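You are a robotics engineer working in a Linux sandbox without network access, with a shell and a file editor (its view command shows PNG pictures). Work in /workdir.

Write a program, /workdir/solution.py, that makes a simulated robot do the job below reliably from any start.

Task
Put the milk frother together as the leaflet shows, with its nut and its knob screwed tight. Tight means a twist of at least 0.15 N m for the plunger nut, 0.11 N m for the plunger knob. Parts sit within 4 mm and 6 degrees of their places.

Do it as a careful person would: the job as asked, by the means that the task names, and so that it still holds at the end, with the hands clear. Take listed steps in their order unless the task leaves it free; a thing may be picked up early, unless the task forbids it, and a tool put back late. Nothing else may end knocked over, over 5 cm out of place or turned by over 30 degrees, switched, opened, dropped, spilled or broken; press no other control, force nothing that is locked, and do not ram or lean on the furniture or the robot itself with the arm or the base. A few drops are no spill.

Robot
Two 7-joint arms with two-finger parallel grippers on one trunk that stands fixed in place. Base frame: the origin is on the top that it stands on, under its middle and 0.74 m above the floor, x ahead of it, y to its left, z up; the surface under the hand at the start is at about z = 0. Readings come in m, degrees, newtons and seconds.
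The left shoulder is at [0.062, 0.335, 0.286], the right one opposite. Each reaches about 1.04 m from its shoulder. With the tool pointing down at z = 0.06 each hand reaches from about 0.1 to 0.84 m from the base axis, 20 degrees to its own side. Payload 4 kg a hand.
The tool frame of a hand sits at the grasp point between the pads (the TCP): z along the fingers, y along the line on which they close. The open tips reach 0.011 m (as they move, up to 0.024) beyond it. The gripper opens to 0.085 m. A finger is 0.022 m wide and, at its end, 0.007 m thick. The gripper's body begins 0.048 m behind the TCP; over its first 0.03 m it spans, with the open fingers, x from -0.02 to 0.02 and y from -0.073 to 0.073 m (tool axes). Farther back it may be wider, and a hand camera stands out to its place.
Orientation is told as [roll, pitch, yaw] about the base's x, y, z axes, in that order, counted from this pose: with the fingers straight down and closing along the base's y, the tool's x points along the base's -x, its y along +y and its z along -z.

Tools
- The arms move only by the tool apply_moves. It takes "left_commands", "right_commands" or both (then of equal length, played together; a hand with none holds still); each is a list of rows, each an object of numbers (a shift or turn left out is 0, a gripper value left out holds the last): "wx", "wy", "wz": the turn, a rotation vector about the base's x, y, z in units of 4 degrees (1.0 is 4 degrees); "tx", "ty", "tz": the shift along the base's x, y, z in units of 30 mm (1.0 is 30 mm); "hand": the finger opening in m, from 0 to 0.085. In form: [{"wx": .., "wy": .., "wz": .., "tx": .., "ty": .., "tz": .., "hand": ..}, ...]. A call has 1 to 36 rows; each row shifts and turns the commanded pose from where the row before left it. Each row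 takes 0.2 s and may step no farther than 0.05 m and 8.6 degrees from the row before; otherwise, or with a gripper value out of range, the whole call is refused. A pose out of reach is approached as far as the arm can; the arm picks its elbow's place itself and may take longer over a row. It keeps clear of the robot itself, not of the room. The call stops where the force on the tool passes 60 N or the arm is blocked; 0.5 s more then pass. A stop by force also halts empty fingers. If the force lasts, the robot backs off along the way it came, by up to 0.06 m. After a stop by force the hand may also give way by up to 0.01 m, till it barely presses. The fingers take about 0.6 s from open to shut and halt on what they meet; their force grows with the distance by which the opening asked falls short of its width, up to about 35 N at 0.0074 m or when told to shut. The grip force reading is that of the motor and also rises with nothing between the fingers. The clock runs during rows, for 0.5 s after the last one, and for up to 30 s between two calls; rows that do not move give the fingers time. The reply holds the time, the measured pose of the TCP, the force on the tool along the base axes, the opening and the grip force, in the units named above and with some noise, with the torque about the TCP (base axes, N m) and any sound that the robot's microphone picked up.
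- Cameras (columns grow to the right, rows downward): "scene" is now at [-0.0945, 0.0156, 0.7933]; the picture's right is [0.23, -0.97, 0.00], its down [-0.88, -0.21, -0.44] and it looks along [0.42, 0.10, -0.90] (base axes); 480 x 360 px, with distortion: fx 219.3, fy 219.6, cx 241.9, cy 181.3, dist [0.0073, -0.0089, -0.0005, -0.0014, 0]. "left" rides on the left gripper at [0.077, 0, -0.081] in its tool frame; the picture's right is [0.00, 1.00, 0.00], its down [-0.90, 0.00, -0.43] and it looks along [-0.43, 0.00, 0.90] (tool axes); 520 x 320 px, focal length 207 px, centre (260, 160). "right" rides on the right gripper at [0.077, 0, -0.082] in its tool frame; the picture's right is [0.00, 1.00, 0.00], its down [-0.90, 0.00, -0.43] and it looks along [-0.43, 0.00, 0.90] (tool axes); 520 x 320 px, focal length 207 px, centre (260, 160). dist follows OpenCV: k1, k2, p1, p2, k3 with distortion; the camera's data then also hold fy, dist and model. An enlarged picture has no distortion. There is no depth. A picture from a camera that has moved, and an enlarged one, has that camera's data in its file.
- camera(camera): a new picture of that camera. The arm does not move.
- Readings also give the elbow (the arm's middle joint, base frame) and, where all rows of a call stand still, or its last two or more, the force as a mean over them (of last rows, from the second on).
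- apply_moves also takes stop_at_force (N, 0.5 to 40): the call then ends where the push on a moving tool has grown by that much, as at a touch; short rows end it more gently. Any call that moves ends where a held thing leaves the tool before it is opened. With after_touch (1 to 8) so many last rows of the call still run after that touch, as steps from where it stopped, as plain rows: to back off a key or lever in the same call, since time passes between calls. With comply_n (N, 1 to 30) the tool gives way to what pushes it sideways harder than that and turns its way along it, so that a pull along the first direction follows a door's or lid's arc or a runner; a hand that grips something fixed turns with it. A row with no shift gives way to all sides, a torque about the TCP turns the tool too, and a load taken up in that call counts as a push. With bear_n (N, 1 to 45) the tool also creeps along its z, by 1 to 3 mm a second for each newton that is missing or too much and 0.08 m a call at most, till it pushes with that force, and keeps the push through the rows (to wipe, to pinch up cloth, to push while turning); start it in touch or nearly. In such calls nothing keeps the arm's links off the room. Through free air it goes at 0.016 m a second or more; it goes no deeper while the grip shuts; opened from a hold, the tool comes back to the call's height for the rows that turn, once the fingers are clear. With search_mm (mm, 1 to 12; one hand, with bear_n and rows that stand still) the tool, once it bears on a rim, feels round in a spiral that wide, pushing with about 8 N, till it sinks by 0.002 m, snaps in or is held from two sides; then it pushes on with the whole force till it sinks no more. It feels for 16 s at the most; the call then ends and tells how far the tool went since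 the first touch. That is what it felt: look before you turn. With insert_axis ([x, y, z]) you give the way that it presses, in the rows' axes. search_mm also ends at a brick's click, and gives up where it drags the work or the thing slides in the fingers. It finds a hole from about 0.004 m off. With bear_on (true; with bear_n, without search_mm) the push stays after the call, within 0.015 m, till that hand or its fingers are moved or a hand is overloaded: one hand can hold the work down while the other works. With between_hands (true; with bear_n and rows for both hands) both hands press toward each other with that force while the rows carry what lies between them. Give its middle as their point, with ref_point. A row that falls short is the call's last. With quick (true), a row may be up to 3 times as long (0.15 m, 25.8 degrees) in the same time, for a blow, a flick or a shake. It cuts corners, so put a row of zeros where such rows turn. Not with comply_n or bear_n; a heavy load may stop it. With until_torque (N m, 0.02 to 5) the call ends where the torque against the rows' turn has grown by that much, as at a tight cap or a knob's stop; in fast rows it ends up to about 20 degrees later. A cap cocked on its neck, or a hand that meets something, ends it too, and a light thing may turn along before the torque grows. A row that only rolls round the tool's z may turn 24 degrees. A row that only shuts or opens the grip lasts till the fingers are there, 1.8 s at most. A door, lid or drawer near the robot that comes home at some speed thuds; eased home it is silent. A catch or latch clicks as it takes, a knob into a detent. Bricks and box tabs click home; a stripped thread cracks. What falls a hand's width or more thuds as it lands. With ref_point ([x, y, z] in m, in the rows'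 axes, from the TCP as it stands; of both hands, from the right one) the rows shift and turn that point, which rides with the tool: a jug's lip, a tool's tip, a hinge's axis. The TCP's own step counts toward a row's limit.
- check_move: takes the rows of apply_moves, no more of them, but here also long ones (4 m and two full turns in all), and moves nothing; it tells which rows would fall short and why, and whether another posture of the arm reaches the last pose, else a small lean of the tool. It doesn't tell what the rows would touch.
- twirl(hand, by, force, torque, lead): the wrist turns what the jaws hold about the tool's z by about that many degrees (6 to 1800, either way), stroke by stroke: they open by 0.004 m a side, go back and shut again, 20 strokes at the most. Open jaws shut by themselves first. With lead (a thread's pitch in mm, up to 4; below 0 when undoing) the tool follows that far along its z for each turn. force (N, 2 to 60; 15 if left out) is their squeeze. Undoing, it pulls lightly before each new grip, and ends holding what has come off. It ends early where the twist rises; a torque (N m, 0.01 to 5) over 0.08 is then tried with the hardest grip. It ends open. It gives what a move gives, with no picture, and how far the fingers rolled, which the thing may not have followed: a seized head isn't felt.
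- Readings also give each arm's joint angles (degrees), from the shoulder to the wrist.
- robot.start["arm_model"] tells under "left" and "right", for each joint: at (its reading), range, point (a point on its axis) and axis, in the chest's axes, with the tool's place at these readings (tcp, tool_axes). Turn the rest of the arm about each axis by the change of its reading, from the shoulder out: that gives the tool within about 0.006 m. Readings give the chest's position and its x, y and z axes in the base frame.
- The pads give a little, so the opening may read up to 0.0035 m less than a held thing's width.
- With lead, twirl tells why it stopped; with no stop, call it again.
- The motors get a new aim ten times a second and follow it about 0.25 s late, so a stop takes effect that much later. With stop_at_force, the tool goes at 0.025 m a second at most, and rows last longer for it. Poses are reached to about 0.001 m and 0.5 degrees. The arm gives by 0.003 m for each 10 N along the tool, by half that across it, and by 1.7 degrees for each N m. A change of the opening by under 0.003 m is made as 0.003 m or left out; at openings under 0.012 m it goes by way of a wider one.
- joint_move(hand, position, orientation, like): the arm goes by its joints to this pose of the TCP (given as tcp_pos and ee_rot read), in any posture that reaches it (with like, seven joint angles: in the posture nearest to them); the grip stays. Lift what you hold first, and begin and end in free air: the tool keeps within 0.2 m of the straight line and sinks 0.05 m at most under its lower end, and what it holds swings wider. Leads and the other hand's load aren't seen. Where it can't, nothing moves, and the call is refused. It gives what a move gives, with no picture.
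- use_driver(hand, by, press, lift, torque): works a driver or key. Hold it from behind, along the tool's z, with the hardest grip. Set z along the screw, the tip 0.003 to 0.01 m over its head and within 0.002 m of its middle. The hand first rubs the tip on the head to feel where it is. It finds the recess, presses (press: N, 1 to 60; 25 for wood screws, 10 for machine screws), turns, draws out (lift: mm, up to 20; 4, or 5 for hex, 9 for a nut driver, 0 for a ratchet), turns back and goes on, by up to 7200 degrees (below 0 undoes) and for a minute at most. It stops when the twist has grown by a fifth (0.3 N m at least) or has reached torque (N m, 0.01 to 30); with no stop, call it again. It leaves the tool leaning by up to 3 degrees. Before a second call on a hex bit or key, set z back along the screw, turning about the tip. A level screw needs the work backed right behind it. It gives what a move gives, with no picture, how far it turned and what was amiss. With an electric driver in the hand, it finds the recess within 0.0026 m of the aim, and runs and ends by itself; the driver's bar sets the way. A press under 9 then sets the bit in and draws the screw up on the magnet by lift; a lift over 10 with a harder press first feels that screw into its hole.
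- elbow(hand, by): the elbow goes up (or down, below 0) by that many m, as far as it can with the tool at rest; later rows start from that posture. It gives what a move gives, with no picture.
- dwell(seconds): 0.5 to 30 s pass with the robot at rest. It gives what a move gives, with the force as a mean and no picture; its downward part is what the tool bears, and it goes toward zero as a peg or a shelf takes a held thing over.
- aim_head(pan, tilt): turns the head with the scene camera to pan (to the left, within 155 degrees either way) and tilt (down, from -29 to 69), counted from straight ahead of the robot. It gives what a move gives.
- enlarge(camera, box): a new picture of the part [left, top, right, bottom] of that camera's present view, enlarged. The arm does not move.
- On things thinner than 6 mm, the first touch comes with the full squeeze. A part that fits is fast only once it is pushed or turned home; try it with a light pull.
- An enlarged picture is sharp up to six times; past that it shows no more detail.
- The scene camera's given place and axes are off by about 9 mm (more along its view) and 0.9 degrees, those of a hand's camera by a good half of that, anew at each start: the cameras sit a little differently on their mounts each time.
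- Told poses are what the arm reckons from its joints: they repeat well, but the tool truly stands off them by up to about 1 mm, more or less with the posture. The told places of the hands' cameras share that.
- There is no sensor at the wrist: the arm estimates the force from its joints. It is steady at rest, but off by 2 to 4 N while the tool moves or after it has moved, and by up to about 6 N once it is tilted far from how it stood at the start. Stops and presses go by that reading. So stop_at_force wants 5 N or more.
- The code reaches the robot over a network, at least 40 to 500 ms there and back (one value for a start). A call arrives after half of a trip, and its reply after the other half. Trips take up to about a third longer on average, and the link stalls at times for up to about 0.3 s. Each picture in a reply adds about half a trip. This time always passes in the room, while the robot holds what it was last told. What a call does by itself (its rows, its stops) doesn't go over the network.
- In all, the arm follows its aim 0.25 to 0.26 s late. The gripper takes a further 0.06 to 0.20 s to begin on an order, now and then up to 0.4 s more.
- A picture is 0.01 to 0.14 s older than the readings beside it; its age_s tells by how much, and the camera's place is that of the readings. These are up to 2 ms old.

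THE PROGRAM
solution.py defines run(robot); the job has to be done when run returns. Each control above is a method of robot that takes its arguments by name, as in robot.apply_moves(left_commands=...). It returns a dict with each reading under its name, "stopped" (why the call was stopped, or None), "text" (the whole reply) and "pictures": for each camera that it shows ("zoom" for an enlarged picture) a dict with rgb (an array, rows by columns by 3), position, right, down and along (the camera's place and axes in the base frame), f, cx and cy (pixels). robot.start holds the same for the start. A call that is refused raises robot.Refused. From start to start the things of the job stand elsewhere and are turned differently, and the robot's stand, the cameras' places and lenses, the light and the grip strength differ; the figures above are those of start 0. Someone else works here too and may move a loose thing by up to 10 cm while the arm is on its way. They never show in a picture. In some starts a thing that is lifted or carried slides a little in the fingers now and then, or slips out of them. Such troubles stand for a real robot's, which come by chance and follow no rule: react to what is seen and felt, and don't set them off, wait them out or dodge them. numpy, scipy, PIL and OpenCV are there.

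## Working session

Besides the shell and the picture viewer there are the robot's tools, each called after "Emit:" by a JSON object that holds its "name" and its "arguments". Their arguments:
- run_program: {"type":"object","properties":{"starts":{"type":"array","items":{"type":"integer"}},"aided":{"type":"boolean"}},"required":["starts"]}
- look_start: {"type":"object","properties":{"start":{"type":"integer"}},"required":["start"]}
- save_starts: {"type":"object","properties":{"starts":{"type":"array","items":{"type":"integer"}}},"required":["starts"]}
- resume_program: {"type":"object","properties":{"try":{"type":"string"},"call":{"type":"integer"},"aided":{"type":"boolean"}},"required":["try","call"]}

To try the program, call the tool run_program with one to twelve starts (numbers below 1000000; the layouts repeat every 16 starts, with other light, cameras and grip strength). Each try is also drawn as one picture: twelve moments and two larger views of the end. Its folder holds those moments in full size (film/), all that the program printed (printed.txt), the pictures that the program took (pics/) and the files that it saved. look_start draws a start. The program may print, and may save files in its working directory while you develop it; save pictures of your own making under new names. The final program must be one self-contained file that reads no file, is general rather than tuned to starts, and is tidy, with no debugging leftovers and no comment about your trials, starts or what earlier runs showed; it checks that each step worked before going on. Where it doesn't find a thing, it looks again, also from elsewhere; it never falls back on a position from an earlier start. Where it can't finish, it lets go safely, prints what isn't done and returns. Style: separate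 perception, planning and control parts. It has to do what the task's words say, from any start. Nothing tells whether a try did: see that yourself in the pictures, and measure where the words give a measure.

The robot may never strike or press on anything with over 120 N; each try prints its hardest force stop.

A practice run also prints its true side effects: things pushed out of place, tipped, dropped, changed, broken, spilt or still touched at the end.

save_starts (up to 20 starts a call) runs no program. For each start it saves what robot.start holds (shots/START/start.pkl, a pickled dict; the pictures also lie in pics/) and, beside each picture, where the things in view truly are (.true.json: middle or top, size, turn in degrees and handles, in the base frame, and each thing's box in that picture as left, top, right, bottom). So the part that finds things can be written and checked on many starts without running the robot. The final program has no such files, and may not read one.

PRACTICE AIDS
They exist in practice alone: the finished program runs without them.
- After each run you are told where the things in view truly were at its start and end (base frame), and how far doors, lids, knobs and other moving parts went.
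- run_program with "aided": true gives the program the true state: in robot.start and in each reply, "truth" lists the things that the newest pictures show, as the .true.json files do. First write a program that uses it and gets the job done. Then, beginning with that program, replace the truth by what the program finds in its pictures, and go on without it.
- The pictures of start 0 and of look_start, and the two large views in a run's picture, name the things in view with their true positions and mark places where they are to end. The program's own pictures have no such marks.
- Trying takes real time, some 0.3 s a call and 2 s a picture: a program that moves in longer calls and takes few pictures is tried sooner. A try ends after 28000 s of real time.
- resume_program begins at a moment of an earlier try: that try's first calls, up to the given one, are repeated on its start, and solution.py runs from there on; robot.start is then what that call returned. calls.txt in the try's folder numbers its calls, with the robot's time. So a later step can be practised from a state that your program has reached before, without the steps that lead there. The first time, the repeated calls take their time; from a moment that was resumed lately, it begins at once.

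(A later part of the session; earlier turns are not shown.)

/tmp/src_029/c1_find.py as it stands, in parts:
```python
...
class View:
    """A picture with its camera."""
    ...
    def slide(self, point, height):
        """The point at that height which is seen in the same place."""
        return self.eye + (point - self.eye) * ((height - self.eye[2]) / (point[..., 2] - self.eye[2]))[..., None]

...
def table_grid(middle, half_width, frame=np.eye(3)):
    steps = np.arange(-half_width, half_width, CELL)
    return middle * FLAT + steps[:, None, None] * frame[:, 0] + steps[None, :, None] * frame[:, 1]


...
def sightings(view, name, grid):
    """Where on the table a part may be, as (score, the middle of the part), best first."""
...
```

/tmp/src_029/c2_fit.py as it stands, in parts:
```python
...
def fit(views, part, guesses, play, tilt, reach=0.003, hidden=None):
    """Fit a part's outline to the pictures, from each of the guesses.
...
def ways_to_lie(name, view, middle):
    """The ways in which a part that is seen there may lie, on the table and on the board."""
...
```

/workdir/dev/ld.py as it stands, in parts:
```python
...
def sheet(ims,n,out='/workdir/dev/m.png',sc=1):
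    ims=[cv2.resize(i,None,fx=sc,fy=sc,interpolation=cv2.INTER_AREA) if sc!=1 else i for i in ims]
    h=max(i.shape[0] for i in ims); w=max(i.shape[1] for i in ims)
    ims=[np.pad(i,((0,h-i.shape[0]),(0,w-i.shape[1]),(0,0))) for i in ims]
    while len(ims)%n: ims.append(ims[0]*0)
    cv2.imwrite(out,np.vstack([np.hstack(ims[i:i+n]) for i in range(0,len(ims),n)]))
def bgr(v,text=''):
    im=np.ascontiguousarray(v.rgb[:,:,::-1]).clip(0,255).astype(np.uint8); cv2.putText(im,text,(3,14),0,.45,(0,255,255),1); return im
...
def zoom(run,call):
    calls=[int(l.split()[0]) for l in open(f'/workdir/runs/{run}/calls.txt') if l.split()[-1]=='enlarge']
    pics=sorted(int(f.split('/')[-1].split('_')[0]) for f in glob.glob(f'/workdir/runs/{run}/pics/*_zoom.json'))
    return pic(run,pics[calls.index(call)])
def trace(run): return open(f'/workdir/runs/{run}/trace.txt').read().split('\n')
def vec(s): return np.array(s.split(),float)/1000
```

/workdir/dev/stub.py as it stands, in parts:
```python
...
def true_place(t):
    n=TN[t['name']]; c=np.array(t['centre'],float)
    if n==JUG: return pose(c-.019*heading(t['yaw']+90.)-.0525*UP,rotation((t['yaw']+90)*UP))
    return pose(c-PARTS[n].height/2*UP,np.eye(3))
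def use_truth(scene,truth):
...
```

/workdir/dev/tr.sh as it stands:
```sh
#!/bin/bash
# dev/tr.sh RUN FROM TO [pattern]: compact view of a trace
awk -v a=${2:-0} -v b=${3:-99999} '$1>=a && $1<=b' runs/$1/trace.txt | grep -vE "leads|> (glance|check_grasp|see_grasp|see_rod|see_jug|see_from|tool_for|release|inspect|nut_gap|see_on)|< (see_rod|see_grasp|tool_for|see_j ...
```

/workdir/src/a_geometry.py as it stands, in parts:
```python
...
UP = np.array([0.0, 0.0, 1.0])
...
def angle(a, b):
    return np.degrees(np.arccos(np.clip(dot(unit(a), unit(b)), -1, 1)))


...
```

View /workdir/dev/m.png

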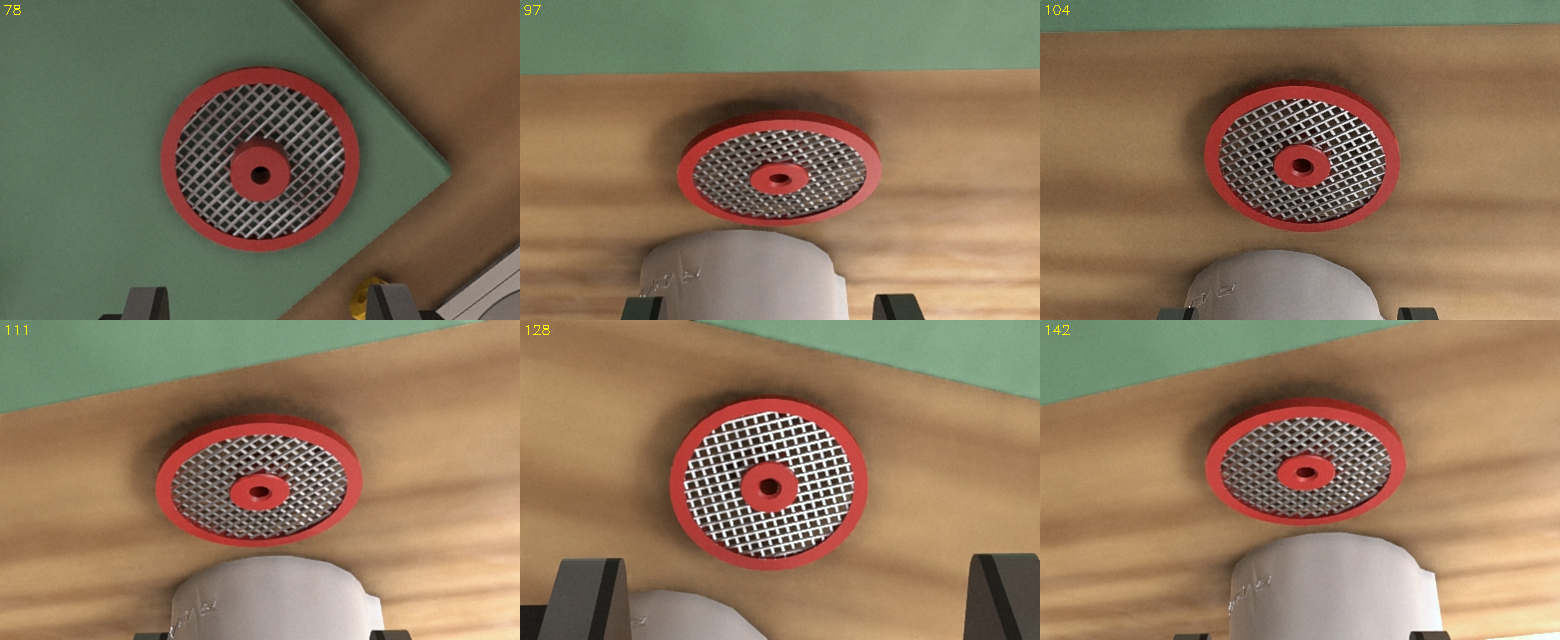

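```bash
cd /workdir; for r in 029_start35 029_start46; do a=$(grep -n "> turn_nut_tight" runs/$r/trace.txt | head -1 | awk '{print $2}'); W=230 dev/tr.sh $r $a $((a+40)) | cut -c1-230 | head -48; done; cat dev/tight.py
```

```text
 248 486.6 standing nut [382.8 243.3 52.5] moved [0.4 1.5 -2.7] score 0.82 truth centre [0.383, 0.243, 0.06] yaw -92.0
 248 486.6 < nut_gap -> 0.0003463 cpu 0.3
 248 486.6 > turn_nut_tight right left [383.3 243.2 10]
 249 488.9  go right [382.8 242.9 200.6] tilt 179.9 | at [382.8 243.4 201] tilt 179.9 open 0.0159 grip 0.0 F [-1.2 1.2 -1.1] Tz 0.11 q [50 60 -42 37 36 91 164]
 250 489.9  grip right 0 | at [382.9 243.4 200.9] tilt 179.9 open 0.0000 grip 22.5 F [-1.2 1.2 -1] Tz 0.12 q [50 60 -42 37 36 91 164]
 251 492.4 * truth plunger [0.383, 0.242, 0.085] -101.0 [0.066, 0.066, 0.15]
 251 492.4 * truth coarse sieve [0.383, 0.242, 0.02] 150.0 [0.068, 0.068, 0.011]
 251 492.4 * truth fine sieve [0.383, 0.242, 0.041] -105.0 [0.068, 0.068, 0.011]
 251 492.4 * truth sieve spacer [0.383, 0.242, 0.031] 157.0 [0.018, 0.018, 0.011]
 251 492.4 * truth plunger nut [0.383, 0.242, 0.054] -92.0 [0.026, 0.026, 0.014]
 251 492.4  touch left 0.001 -> False | at [388.5 257.6 64.6] tilt 122.4 open 0.0252 grip 27.5 F [-0.9 0.1 3] Tz 0.09 q [-24 55 -2 105 -40 71 -17]
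 252 493.9  grip left 0.0356 | at [388.6 257.7 64.6] tilt 122.3 open 0.0351 grip 0.0 F [-0.3 -0.2 -2.1] Tz 0.08 q [-24 55 -2 105 -40 71 -17]
 253 493.9 standing rod end [383 242.8 10] moved [-0.3 -0.4 -0] score 0.75 truth centre [0.383, 0.242, 0.085] yaw -101.0
 256 497.4  go right [383 242.8 186] tilt 179.9 | at [383 242.7 186.2] tilt 179.9 open 0.0000 grip 22.9 F [-1 0.1 -1] Tz 0.17 q [49 60 -42 40 36 88 164]
 257 498.6  upthrust right -> -1 | at [382.9 242.7 186.1] tilt 179.9 open 0.0000 grip 22.7 F [-1 0 -1] Tz 0.17 q [49 60 -42 40 36 88 164]
 258 499.8  upthrust right -> -1 | at [382.9 242.7 186.1] tilt 179.9 open 0.0000 grip 22.6 F [-1 0.2 -1] Tz 0.15 q [49 60 -42 40 36 88 164]
 260 502.0  upthrust right -> 2.8 | at [382.7 243.1 184] tilt 179.9 open 0.0000 grip 17.9 F [-1.5 -0.3 2.8] Tz 0.15 q [49 60 -42 40 36 88 164]
 262 504.2  upthrust right -> 9 | at [383.1 243.6 184] tilt 179.7 open 0.0000 grip 18.0 F [-1.9 -1.4 9] Tz 0.17 q [49 60 -42 40 36 88 163]
 264 506.4  upthrust right -> 15.6 | at [383.2 243.9 183.9] tilt 179.5 open 0.0000 grip 18.2 F [-2.9 -3.4 15.6] Tz 0.18 q [49 60 -42 41 36 87 163]
 266 508.7  upthrust right -> 19.4 | at [383.2 243.5 183.8] tilt 179.4 open 0.0000 grip 17.6 F [-3.6 -3.9 19.4] Tz 0.2 q [49 60 -42 41 36 87 163]
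 268 510.9  upthrust right -> 20.6 | at [383.2 243.6 183.8] tilt 179.3 open 0.0000 grip 17.7 F [-3.8 -4 20.6] Tz 0.19 q [49 60 -42 41 36 87 163]
 270 513.1  upthrust right -> 20.6 | at [383.3 243.6 183.7] tilt 179.3 open 0.0000 grip 18.8 F [-3.8 -4 20.6] Tz 0.19 q [49 60 -42 41 36 87 163]
 272 515.3  upthrust right -> 21.8 | at [383.3 243.7 183.7] tilt 179.3 open 0.0000 grip 17.9 F [-3.8 -4.3 21.8] Tz 0.16 q [49 60 -42 41 36 87 163]
 273 516.6  grip left 0 | at [388.6 257.7 64.8] tilt 122.3 open 0.0252 grip 27.6 F [0 -0.1 -1.9] Tz 0.17 q [-24 55 -2 105 -40 71 -17]
 274 518.5 * truth plunger [0.383, 0.245, 0.085] -104.0 [0.066, 0.066, 0.15]
 274 518.5 * truth coarse sieve [0.383, 0.245, 0.019] 147.0 [0.068, 0.068, 0.011]
 274 518.5 * truth fine sieve [0.383, 0.245, 0.041] -108.0 [0.068, 0.068, 0.011]
 274 518.5 * truth sieve spacer [0.383, 0.244, 0.03] 154.0 [0.018, 0.018, 0.011]
 274 518.5 * truth plunger nut [0.383, 0.245, 0.054] -118.0 [0.026, 0.026, 0.014]
 275 519.9  grip left 0.0356 | at [393.8 255.6 64.8] tilt 122.4 open 0.0351 grip 0.1 F [-1.3 1.4 -1] Tz 0.07 q [-14 60 -4 88 -25 84 -19]
 277 523.0  go left [388.6 257.6 64.6] tilt 122.3 | at [388.8 257.5 64.6] tilt 122.4 open 0.0351 grip 0.1 F [-0.2 -1.1 -1.5] Tz -0.1 q [-25 55 -2 105 -40 70 -16]
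 278 524.3  grip left 0 | at [388.3 257.7 64.6] tilt 122.3 open 0.0255 grip 28.0 F [-2.3 0 -1.5] Tz -0.08 q [-25 55 -2 105 -40 70 -16]
 279 526.2 * truth plunger [0.385, 0.245, 0.085] -116.0 [0.066, 0.066, 0.15]
 279 526.2 * truth coarse sieve [0.385, 0.245, 0.019] 134.0 [0.068, 0.068, 0.011]
 279 526.2 * truth fine sieve [0.386, 0.245, 0.041] -121.0 [0.068, 0.068, 0.011]
 279 526.2 * truth sieve spacer [0.386, 0.244, 0.03] 141.0 [0.018, 0.018, 0.011]
 279 526.2 * truth plunger nut [0.385, 0.245, 0.054] -142.0 [0.026, 0.026, 0.014]
 280 527.2  grip left 0.0356 | at [394.5 253.6 63.8] tilt 122.5 open 0.0357 grip 0.0 F [-1.1 1.5 -1.7] Tz 0.16 q [-14 60 -4 88 -26 84 -19]
 283 531.4  go left [388.6 257.6 64.6] tilt 122.3 | at [388.8 258.3 64.7] tilt 122.6 open 0.0357 grip 0.0 F [0.2 0 -1.7] Tz -0.03 q [-24 55 -2 105 -39 71 -17]
 284 532.5  grip left 0 | at [390 258.2 64.9] tilt 122.6 open 0.0261 grip 27.5 F [2.5 -1 -2.3] Tz 0.09 q [-24 55 -2 105 -39 71 -17]
 285 534.4 * truth plunger [0.385, 0.245, 0.085] -135.0 [0.066, 0.066, 0.15]
 285 534.4 * truth coarse sieve [0.385, 0.245, 0.019] 115.0 [0.068, 0.068, 0.011]
 285 534.4 * truth fine sieve [0.385, 0.245, 0.041] -140.0 [0.068, 0.068, 0.011]
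 285 534.4 * truth sieve spacer [0.385, 0.245, 0.03] 122.0 [0.018, 0.018, 0.011]
 285 534.4 * truth plunger nut [0.385, 0.245, 0.054] -164.0 [0.026, 0.026, 0.014]
 286 535.4  grip left 0.0356 | at [394.8 253.4 64.8] tilt 122.5 open 0.0357 grip 0.1 F [-2.1 0.4 0.3] Tz -0.03 q [-14 60 -4 88 -25 84 -20]
 288 538.6  go left [388.6 257.6 64.6] tilt 122.3 | at [388.5 257.4 64.5] tilt 122.5 open 0.0357 grip 0.1 F [-0.2 2.3 -1.9] Tz 0.13 q [-24 55 -3 105 -39 71 -17]
 256 532.8 standing nut [398.9 215.6 51.8] moved [-0.5 0.3 -2.8] score 0.70 truth centre [0.399, 0.215, 0.059] yaw -111.0
 256 532.8 < nut_gap -> 0.0001722 cpu 0.4
 256 532.8 > turn_nut_tight right left [400.4 215.5 10]
 257 535.2  go right [399 215.1 201.1] tilt 180.0 | at [398.5 215 200.7] tilt 180.0 open 0.0160 grip 0.0 F [-1.5 1 0] Tz 0.08 q [45 57 -43 44 35 88 164]
 258 536.3  grip right 0 | at [398.9 214.8 200.9] tilt 180.0 open 0.0000 grip 31.2 F [-1.2 0.7 0.1] Tz 0.08 q [45 57 -43 44 35 88 164]
 259 538.8 * truth plunger [0.399, 0.215, 0.085] -88.0 [0.066, 0.066, 0.15]
 259 538.8 * truth coarse sieve [0.399, 0.215, 0.02] 149.0 [0.068, 0.068, 0.011]
 259 538.8 * truth fine sieve [0.4, 0.215, 0.041] 58.0 [0.068, 0.068, 0.011]
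 259 538.8 * truth sieve spacer [0.399, 0.215, 0.03] -136.0 [0.018, 0.018, 0.011]
 259 538.8 * truth plunger nut [0.399, 0.215, 0.054] -111.0 [0.026, 0.026, 0.014]
 259 538.8  touch left 0.001 -> False | at [401.8 228.5 64.4] tilt 122.3 open 0.0256 grip 38.8 F [1.1 -0.5 4.7] Tz -0.33 q [-26 54 -5 112 -49 63 -16]
 260 540.3  grip left 0.0356 | at [401.9 228.7 64.4] tilt 122.2 open 0.0352 grip 0.0 F [2 -0.6 -0.5] Tz -0.4 q [-26 54 -5 112 -49 63 -16]
 261 540.3 standing rod end [399.7 215.3 10] moved [-0.7 -0.2 -0] score 0.72 truth centre [0.399, 0.215, 0.085] yaw -88.0
 264 544.0  go right [399.7 215.3 186] tilt 180.0 | at [399.5 214.3 186.1] tilt 180.0 open 0.0000 grip 31.3 F [-1.4 0.6 0] Tz 0.27 q [44 58 -43 46 35 86 164]
 265 545.2  upthrust right -> 0.1 | at [399.5 214.3 185.9] tilt 180.0 open 0.0000 grip 31.0 F [-1.7 0.3 0.1] Tz 0.27 q [44 58 -43 46 35 86 164]
 266 546.3  upthrust right -> 0.1 | at [399.5 214.3 185.9] tilt 180.0 open 0.0000 grip 31.0 F [-1.6 0.5 0.1] Tz 0.28 q [44 58 -43 46 35 86 164]
 268 548.6  upthrust right -> 4 | at [399.3 214.7 183.4] tilt 179.9 open 0.0000 grip 29.2 F [-1.7 -0.7 4] Tz 0.27 q [44 58 -43 46 35 85 163]
 270 550.9  upthrust right -> 10.3 | at [399.5 215.1 183.3] tilt 179.7 open 0.0000 grip 29.3 F [-2 -2.1 10.3] Tz 0.32 q [44 58 -43 47 35 85 163]
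 272 553.1  upthrust right -> 16.9 | at [399.7 215.5 183.2] tilt 179.5 open 0.0000 grip 28.7 F [-2.5 -2.8 16.9] Tz 0.08 q [44 57 -43 47 35 84 163]
 274 555.4  upthrust right -> 21 | at [399.7 215.5 183.2] tilt 179.3 open 0.0000 grip 28.8 F [-3 -3.4 21] Tz 0.09 q [44 57 -43 47 35 84 163]
 276 557.7  upthrust right -> 22.3 | at [399.7 215.5 183.2] tilt 179.3 open 0.0000 grip 29.0 F [-3.3 -4 22.3] Tz 0.08 q [44 57 -43 47 35 84 163]
 277 559.0  grip left 0 | at [402 228.7 64.6] tilt 122.3 open 0.0252 grip 38.8 F [2.2 -0.9 -0.1] Tz -0.37 q [-26 54 -5 112 -49 63 -16]
 278 560.9 * truth plunger [0.399, 0.218, 0.085] -95.0 [0.066, 0.066, 0.15]
 278 560.9 * truth coarse sieve [0.4, 0.218, 0.019] 142.0 [0.068, 0.068, 0.011]
 278 560.9 * truth fine sieve [0.4, 0.218, 0.041] 51.0 [0.068, 0.068, 0.011]
 278 560.9 * truth sieve spacer [0.4, 0.218, 0.03] -143.0 [0.018, 0.018, 0.011]
 278 560.9 * truth plunger nut [0.399, 0.218, 0.054] -136.0 [0.026, 0.026, 0.014]
 279 562.4  grip left 0.0356 | at [407.5 229.3 64.6] tilt 122.3 open 0.0352 grip 0.1 F [0.8 -1.1 0] Tz -0.38 q [-16 59 -5 93 -32 78 -22]
 282 566.6  go left [401.9 228.6 64.3] tilt 122.2 | at [401.6 228.2 64] tilt 122.3 open 0.0352 grip 0.0 F [0.6 -1.8 -0.4] Tz -0.2 q [-26 54 -6 112 -49 62 -16]
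 283 567.9  grip left 0 | at [401.7 228.5 64.3] tilt 122.1 open 0.0256 grip 38.7 F [0.9 -2 -0.3] Tz -0.26 q [-26 54 -6 112 -48 63 -16]
 284 569.8 * truth plunger [0.401, 0.218, 0.085] -111.0 [0.066, 0.066, 0.15]
 284 569.8 * truth coarse sieve [0.401, 0.218, 0.019] 127.0 [0.068, 0.068, 0.011]
 284 569.8 * truth fine sieve [0.401, 0.218, 0.041] 35.0 [0.068, 0.068, 0.011]
 284 569.8 * truth sieve spacer [0.401, 0.218, 0.03] -159.0 [0.018, 0.018, 0.011]
 284 569.8 * truth plunger nut [0.401, 0.218, 0.054] -160.0 [0.026, 0.026, 0.014]
 285 570.9  grip left 0.0356 | at [407.2 226.9 64.4] tilt 122.0 open 0.0352 grip 0.1 F [1.4 -1 0.7] Tz -0.41 q [-16 59 -5 93 -32 78 -22]
 286 573.0  go left [401.9 228.6 64.3] tilt 122.2 | at [402 228.4 64.3] tilt 122.4 open 0.0352 grip 0.0 F [1.7 -1.7 0.4] Tz -0.5 q [-26 54 -6 112 -49 62 -16]
 287 574.3  grip left 0 | at [402.7 228.6 64.5] tilt 122.4 open 0.0260 grip 38.9 F [4 -3.2 0] Tz -0.27 q [-26 54 -6 112 -49 62 -16]
 288 576.1 * truth plunger [0.402, 0.218, 0.085] -132.0 [0.066, 0.066, 0.15]
 288 576.1 * truth coarse sieve [0.402, 0.218, 0.019] 106.0 [0.068, 0.068, 0.011]
 288 576.1 * truth fine sieve [0.402, 0.218, 0.041] 14.0 [0.068, 0.068, 0.011]
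 288 576.1 * truth sieve spacer [0.402, 0.218, 0.03] -180.0 [0.018, 0.018, 0.011]
 288 576.1 * truth plunger nut [0.402, 0.218, 0.054] 176.0 [0.026, 0.026, 0.014]
 289 577.2  grip left 0.0356 | at [406.9 225.6 64.8] tilt 122.1 open 0.0356 grip 0.2 F [1.4 -0.2 -1.1] Tz -0.26 q [-16 59 -6 93 -32 78 -22]
 292 581.5  go left [401.9 228.6 64.3] tilt 122.2 | at [402 229.3 64.4] tilt 121.9 open 0.0356 grip 0.1 F [0.9 -1.1 -0.8] Tz -0.35 q [-27 54 -6 112 -48 63 -16]
 293 582.6  grip left 0 | at [403.4 229.5 64.4] tilt 121.9 open 0.0256 grip 38.7 F [4.2 -2 0.1] Tz -0.44 q [-27 54 -6 112 -48 63 -16]
 294 584.5 * truth plunger [0.402, 0.218, 0.085] -150.0 [0.066, 0.066, 0.15]
 294 584.5 * truth coarse sieve [0.402, 0.218, 0.019] 87.0 [0.068, 0.068, 0.011]
"""relative yaw of nut/knob against plunger through the tightening, from aided traces"""
import re,sys,glob
w=lambda a:(a+180)%360-180
for f in sorted(glob.glob(f'/workdir/runs/{sys.argv[1]}/trace.txt')):
    Y={};Z={};out=[];mode=None;grip=0
    def snap(n): return (Y.get(n,0),Y.get('plunger',0))
    for l in open(f):
        m=re.search(r'\* truth (.*?) \[(.*?)\] (\S+)',l)
        if m: Y[m.group(1)]=float(m.group(3)); Z[m.group(1)]=eval(m.group(2))[2]
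        m=re.search(r' grip (\d+\.\d)',l)
        if m and 'open' in l: grip=max(grip,float(m.group(1)))
        for tag,n in (('turn_nut_tight','plunger nut'),('turn_knob_tight','plunger knob')):
            if '> '+tag in l: mode=n; s0=snap(n); seq=[]; F=0
        if mode:
            m=re.search(r'upthrust .*-> (\S+)',l)
            if m: F=max(F,float(m.group(1)))
            if ' grip ' in l and '. grip' in l:
                s=snap(mode); seq.append('%d/%d'%(w(s0[0]-s[0]-s0[1]+s[1]),w(s0[1]-s[1])))
            if '< attempt' in l or 'TROUBLE' in l:
                s=snap(mode); out.append('%s rel %d plunger %d F %.0f z %.3f  %s'%(mode[8:],w(s0[0]-s[0]-s0[1]+s[1]),w(s0[1]-s[1]),F,Z[mode]-Z['plunger'],' '.join(dict.fromkeys(seq)))); mode=None
    print(f.split('/')[-2],'grip',grip,' | '.join(out))
```

```bash
cd /workdir; grep -E "standing fine|lying plunger with" runs/029_start35/trace.txt | cut -c1-150 | tail -14; cat > /tmp/v.py <<'EOF'
exec(open('/workdir/dev/ld.py').read())
ims=[]
for run in ('029_start35','029_start46','029_start43'):
    L=trace(run)
    a=[int(l.split()[0]) for l in L if 'standing fine' in l]
    b=[int(l.split()[0]) for l in L if 'lying plunger with' in l]
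    ims+=[bgr(View(zoom(run,n)),str(n)) for n in (b[0],a[-2],a[-1])]
sheet(ims,3)
EOF
python /tmp/v.py
```

```text
 132  218.6         standing fine sieve [320.4 105.6  40. ] moved [-0.  -0.4  0. ] score 0.52 truth centre [0.32, 0.105, 0.046] yaw -106.0
 179  307.4           lying plunger with its sieves [383.3 243.2  10. ] tilt 0.0 score 0.64 
 197  339.2           standing fine sieve [382.9 243.5  36.5] moved [-0.   0.3  0.5] score 0.55 truth centre [0.383, 0.243, 0.042] yaw -137.0
 204  360.0           standing fine sieve [383.9 244.1  37.8] moved [1.  0.6 1.4] score 0.53 truth centre [0.383, 0.242, 0.043] yaw -175.0
 211  381.0           standing fine sieve [382.6 244.4  38.6] moved [-1.3  0.3  0.8] score 0.49 truth centre [0.383, 0.242, 0.044] yaw 149.0
 218  402.2           standing fine sieve [382.5 242.7  39.3] moved [-0.  -1.8  0.7] score 0.62 truth centre [0.383, 0.242, 0.045] yaw 110.0
 225  423.3           standing fine sieve [382.5 243.   40.3] moved [-0.   0.3  0.9] score 0.58 truth centre [0.382, 0.243, 0.046] yaw 69.0
 232  444.3           standing fine sieve [382.4 243.1  41.1] moved [-0.1  0.1  0.9] score 0.66 truth centre [0.383, 0.243, 0.047] yaw 34.0
 239  465.2           standing fine sieve [382.3 241.9  41.1] moved [-0.1 -1.2 -0. ] score 0.61 truth centre [0.383, 0.243, 0.047] yaw -106.0
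 247  486.6           standing fine sieve [382.4 241.8  41.1] moved [ 0.1 -0.1  0. ] score 0.61 truth centre [0.383, 0.243, 0.047] yaw -105.0
 304  565.2               lying plunger with its sieves [384.4 245.1  10. ] tilt 0.0 score 0.68 
```

View /workdir/dev/m.png

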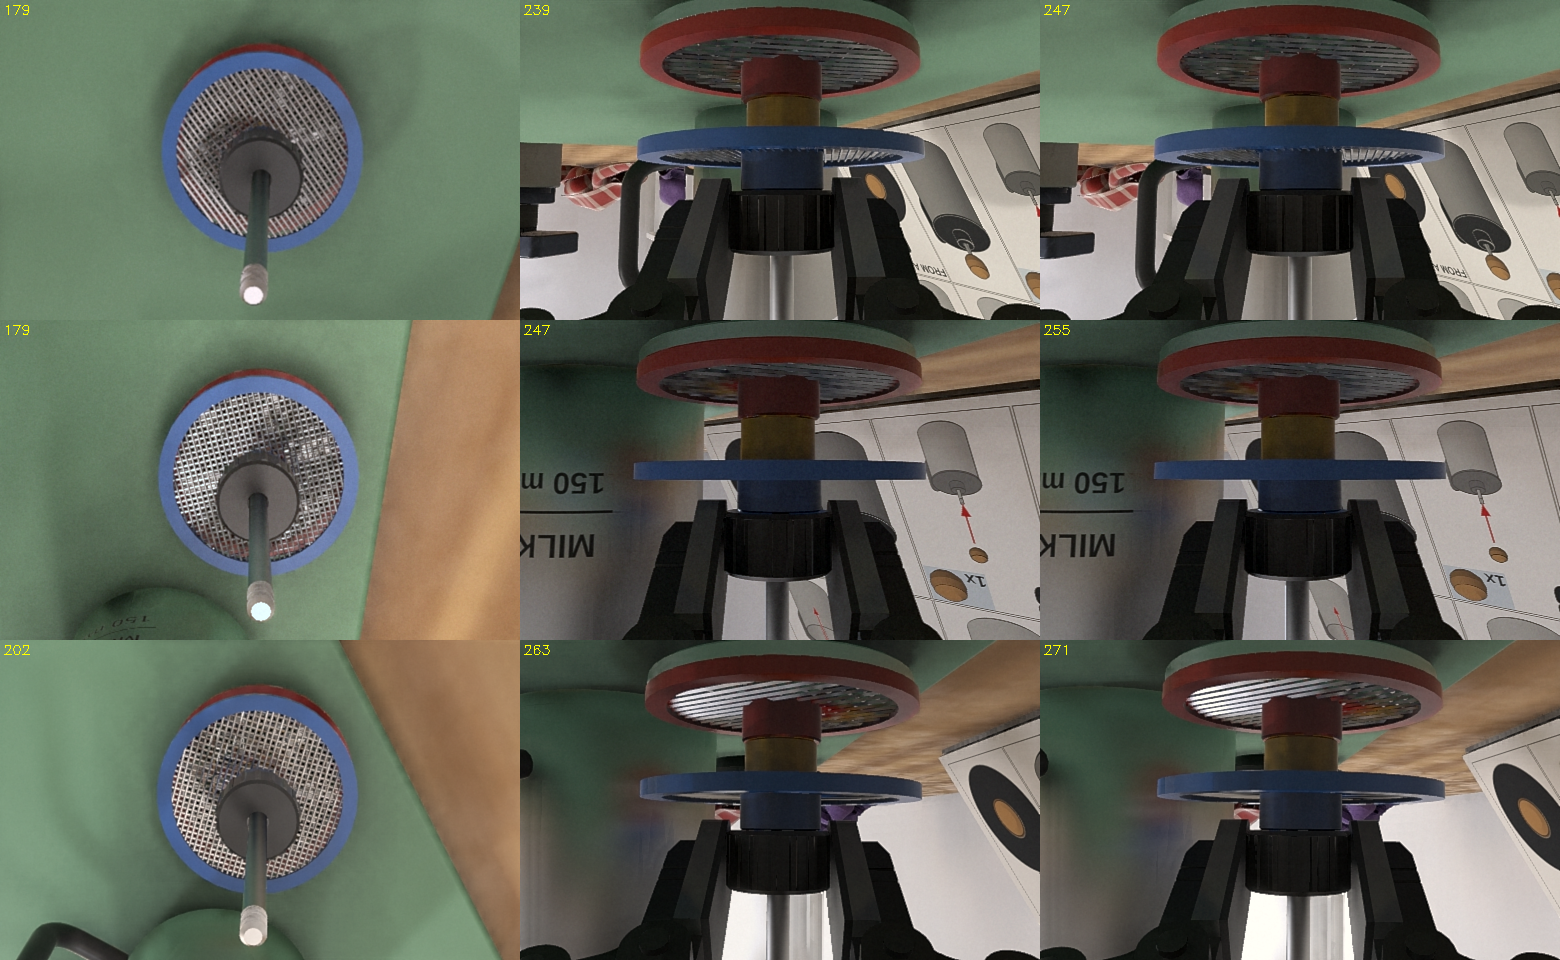

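```bash
cd /workdir; cat > src/b_parts.py <<'EOF'
# The parts. Each has its own frame: the origin in the middle of its underside, z along its bore.

JUG, PLUNGER, COARSE, SPACER = 'jug', 'plunger', 'coarse sieve', 'spacer'
FINE, NUT, LID, KNOB = 'fine sieve', 'nut', 'lid', 'knob'
LOADED = 'plunger with its sieves'


@dataclass(frozen=True)
class Part:
    name: str
    drums: tuple            # cylinders that hold it: radius, bottom, top
    rings: tuple            # what tells it from afar: kind of surface, radius, height, whether it is there
    middle: float           # the height at which those rings place it
    plain: float            # the score from which those rings leave no doubt
    profile: tuple          # its outline from the bottom up: radius, height
    marks: tuple            # circles on its faces: radius, height, which way the face looks
    grip: float = 0.0       # height of the middle of the stretch that the pads take
    reach: float = 0.0      # how far the fingertips may go below that
    width: float = 0.0      # its width there
    disc: float = 0.0       # top of the disc that the fingertips stay above
    lean: float = 4.0       # how far the hand may lean from its axis to fit it
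    tilts: tuple = ()       # at which it may come to rest, other than upright
    drops: tuple = (0, 10, 20, 30)      # tilts at which it may be put down
    fallen: dict = None     # what differs for taking it when it has fallen over
    reversible: bool = False

    @property
    def radius(self):
        return max(drum[0] for drum in self.drums)

    def as_it_lies(self, place):
        return replace(self, **self.fallen) if self.fallen and angle(place[:3, 2], UP) > 45 else self


def sieve(name, colour):
    """One that lies on its hub is taken across its rim, turned on edge and let fall the right way up."""
    return Part(name, drums=((0.034, 0, 0.004), (0.010, 0.004, 0.011)),
                rings=((colour, 0.031, 0.004, True), (colour, 0.006, 0.010, True), (colour, 0.042, 0, False)),
                middle=0.004, plain=0.55,
                profile=((0.0338, 0), (0.0338, 0.0034), (0.0098, 0.0034), (0.0098, 0.0107)),
                marks=((0.0288, 0.0034, 1), (0.0032, 0.011, 1), (0.0288, 0, -1), (0.0098, 0, -1), (0.0032, 0, -1)),
                grip=0.0075, reach=0.0025, width=0.020, disc=0.004, lean=37, tilts=(14, 166, 180),
                fallen=dict(grip=0.002, width=0.0676, disc=0, drops=(55, 60, 65, 70, 180)))


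def collar(name, colour, radius, height, chamfer, reach):
    return Part(name, drums=((radius, 0, height),),
                rings=((colour, 0.6 * radius, height / 2, True), ('ground', radius + 0.009, height / 2, True)),
                middle=height / 2, plain=0.75,
                profile=((radius - chamfer, 0), (radius, chamfer), (radius, height - chamfer),
                         (radius - chamfer, height)),
                marks=((0.0033, 0, -1), (0.0033, height, 1)),
                grip=height / 2, reach=reach, width=2 * radius, lean=37, tilts=(20, 40, 65, 90), reversible=True)


PARTS = {part.name: part for part in (
    Part(JUG, drums=((0.039, 0, 0.105),),
         rings=(('grey', 0.018, 0.105, True), ('grey', 0.033, 0.105, True), ('gleam', 0.0385, 0.105, True),
                ('gleam', 0.032, 0.105, False), ('ground', 0.046, 0.105, True)),
         middle=0.105, plain=0.28, profile=(), marks=()),
    Part(PLUNGER, drums=((0.033, 0, 0.004), (0.003, 0.004, 0.150)),
         rings=(('grey', 0.031, 0.004, True), ('gleam', 0.031, 0.004, True), ('grey', 0.004, 0.004, True),
                ('ground', 0.022, 0.004, True), ('ground', 0.039, 0.004, True)),
         middle=0.004, plain=0.35, profile=((0.0327, 0), (0.0327, 0.003)), marks=((0.02885, 0.003, 1),),
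         grip=0.136, reach=0.014, width=0.006, lean=25),
    Part(LOADED, drums=((0.034, 0, 0.030), (0.013, 0.030, 0.057), (0.003, 0.057, 0.150)),
         rings=(('blue', 0.031, 0.029, True), ('blue', 0.042, 0.029, False), ('blue', 0.006, 0.029, False)),
         middle=0.029, plain=0.55, profile=((0.0338, 0.026), (0.0338, 0.0294)), marks=((0.0288, 0.0294, 1),),
         grip=0.136, reach=0.014, width=0.006, lean=12),
    sieve(COARSE, 'red'),
    collar(SPACER, 'yellow', 0.009, 0.011, chamfer=0.0006, reach=0.0035),
    sieve(FINE, 'blue'),
    collar(NUT, 'black', 0.0128, 0.014, chamfer=0.001, reach=0.0045),
    Part(LID, drums=((0.036, 0, 0.008), (0.041, 0.008, 0.011), (0.012, 0.011, 0.027)),
         rings=(('black', 0.012, 0.011, True), ('black', 0.024, 0.011, True), ('black', 0.034, 0.011, True),
                ('gleam', 0.042, 0.011, False), ('ground', 0.048, 0.011, True)),
         middle=0.011, plain=0.65, profile=((0.041, 0.008), (0.041, 0.0108), (0.0117, 0.0145), (0.0117, 0.0265)),
         marks=((0.0038, 0.027, 1),), grip=0.021, reach=0.0055, width=0.024, disc=0.0145, lean=37, tilts=(14,)),
    Part(KNOB, drums=((0.015, 0, 0.026),), rings=(('wood', 0.004, 0.011, True), ('wood', 0.010, 0.011, True)),
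         middle=0.012, plain=0.48,
         profile=((0.009, 0), (0.0135, 0.0048), (0.015, 0.012), (0.0135, 0.020), (0.0085, 0.0248), (0.0005, 0.026)),
         marks=((0.0033, 0, -1),), grip=0.012, reach=0.008, width=0.030, tilts=(47, 78, 101, 136, 172),
         drops=(0, 10, 20, 30, 60, 90)))}
ROD_END = replace(PARTS[PLUNGER], middle=0.150, profile=((0.003, 0.138), (0.003, 0.148), (0.002, 0.150)), marks=())
LID_FLANGE = replace(PARTS[LID], profile=PARTS[LID].profile[:2], marks=())
ROD_LENGTH = 0.150
SEATS = {COARSE: 0.004, SPACER: 0.015, FINE: 0.026, NUT: 0.037, LID: 0.093, KNOB: 0.139}     # up the plunger
NUT_THREAD = 0.006          # how far above its seat the nut meets its thread
BOARD_TOP = 0.010
JUG_FLOOR = 0.004
RIM_RADIUS = 0.03847
RIM_HEIGHT = 0.105
HANDLE = (0.056, 0.022, 0.015, 0.100)       # distance from the jug's axis, radius, bottom, top

EOF
grep -n "\.height\|\.radius" src/*.py | cut -c1-150; sed -i 's/PARTS\[n\].height/max(d[2] for d in PARTS[n].drums)/' dev/stub.py
cat > /tmp/t.py <<'EOF'
exec(open('/workdir/dev/ld.py').read())
# upright against upside-down on all close looks at sieves
for run in sorted(r.split('/')[-1] for r in glob.glob('/workdir/runs/02[89]*')):
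    out=[]
    for l in trace(run):
        m=re.search(r'^ *(\d+) .*lying (coarse sieve|fine sieve) \[(.*?)\] tilt (\S+) score (\S+)',l)
        if not m: continue
        v=View(zoom(run,int(m.group(1)))); n=m.group(2); mid=vec(m.group(3))+.004*UP; part=PARTS[n]
        s=sightings(v,n,table_grid(mid,.04))
        if not s: continue
        mid=v.slide(s[0][1],mid[2])
        g=ways_to_lie(n,v,mid); p,sc=fit([v],part,g,np.diag([.003,.003,.002]),12); t=angle(p[:,:3,2],UP)
        out.append('%s%.2f/%.2f(%.0f)'%(n[0],sc[t<90].max(),sc[t>90].max(),t[np.argmax(sc)]))
    print(run,' '.join(out),flush=True)
EOF
python /tmp/t.py
```

```text
src/c1_find.py:114:        scores[scores > 0] *= roundness(view, middles[scores > 0], part.radius)
src/c2_fit.py:99:    radius, height = np.array(part.profile + ((part.drums[0][0], 0),) * (part.radius > 0.02)).T
src/f_lookout.py:140:        view = arm.camera.look(middle, 2 * PARTS[name].radius + 0.04)
src/f_lookout.py:234:        view = arm.camera.look(foot + (height + part.middle) * UP, 2 * part.radius + 0.02)
src/f_lookout.py:240:        view = arm.camera.look(near + part.middle * UP, 2 * part.radius + 0.01)
src/f_lookout.py:270:            view = arm.camera.look(carry(tool @ grasp, [part.middle * UP])[0], 2 * part.radius + 0.02)
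028_start32 c0.68/0.49(0) f0.63/0.43(1)
028_start33 c0.72/0.50(1) c0.68/0.50(1) f0.63/0.36(0) f0.65/0.37(0)
028_start34 c0.62/0.42(0) f0.64/0.43(16) f0.41/0.38(11)
028_start36 c0.68/0.46(1) c0.67/0.47(0) f0.63/0.45(0)
028_start37 
028_start38 c0.65/0.45(1) f0.68/0.44(1)
028_start39 c0.64/0.49(0) f0.58/0.27(18) f0.34/0.38(163)
028_start41 
029_start32 c0.67/0.48(0) c0.40/0.58(179) c0.47/0.59(179) c0.41/0.43(166) c0.38/0.51(179) c0.49/0.59(179) c0.43/0.50(179) c0.50/0.59(179) c0.39/0.54(179) c0.44/0.61(179) c0.40/0.57(179) c0.43/0.60(179) c0.39/0.54(179) c0.38/0.56(179) c0.39/0.56(179) c0.41/0.51(179) c0.39/0.58(179) c0.40/0.54(179) c0.52/0.61(179) c0.39/0.50(179) c0.39/0.55(179) c0.48/0.59(179) c0.39/0.56(179) c0.43/0.41(13)
029_start35 c0.67/0.50(1) f0.66/0.41(0)
029_start36 c0.68/0.47(1) f0.62/0.47(1)
029_start37 c0.71/0.51(1) f0.63/0.49(0)
029_start40 c0.70/0.50(1) f0.68/0.48(1)
029_start41 c0.67/0.47(0) f0.72/0.53(12)
029_start42 c0.68/0.48(1) f0.65/0.48(1)
029_start43 c0.75/0.54(1) c0.76/0.57(1) f0.70/0.57(0)
029_start44 c0.65/0.41(1) f0.69/0.50(14)
029_start45 c0.71/0.49(0)
029_start46 c0.68/0.47(1) f0.64/0.50(0)
029_start47 c0.70/0.50(1) c0.72/0.44(1) f0.73/0.57(14)
```

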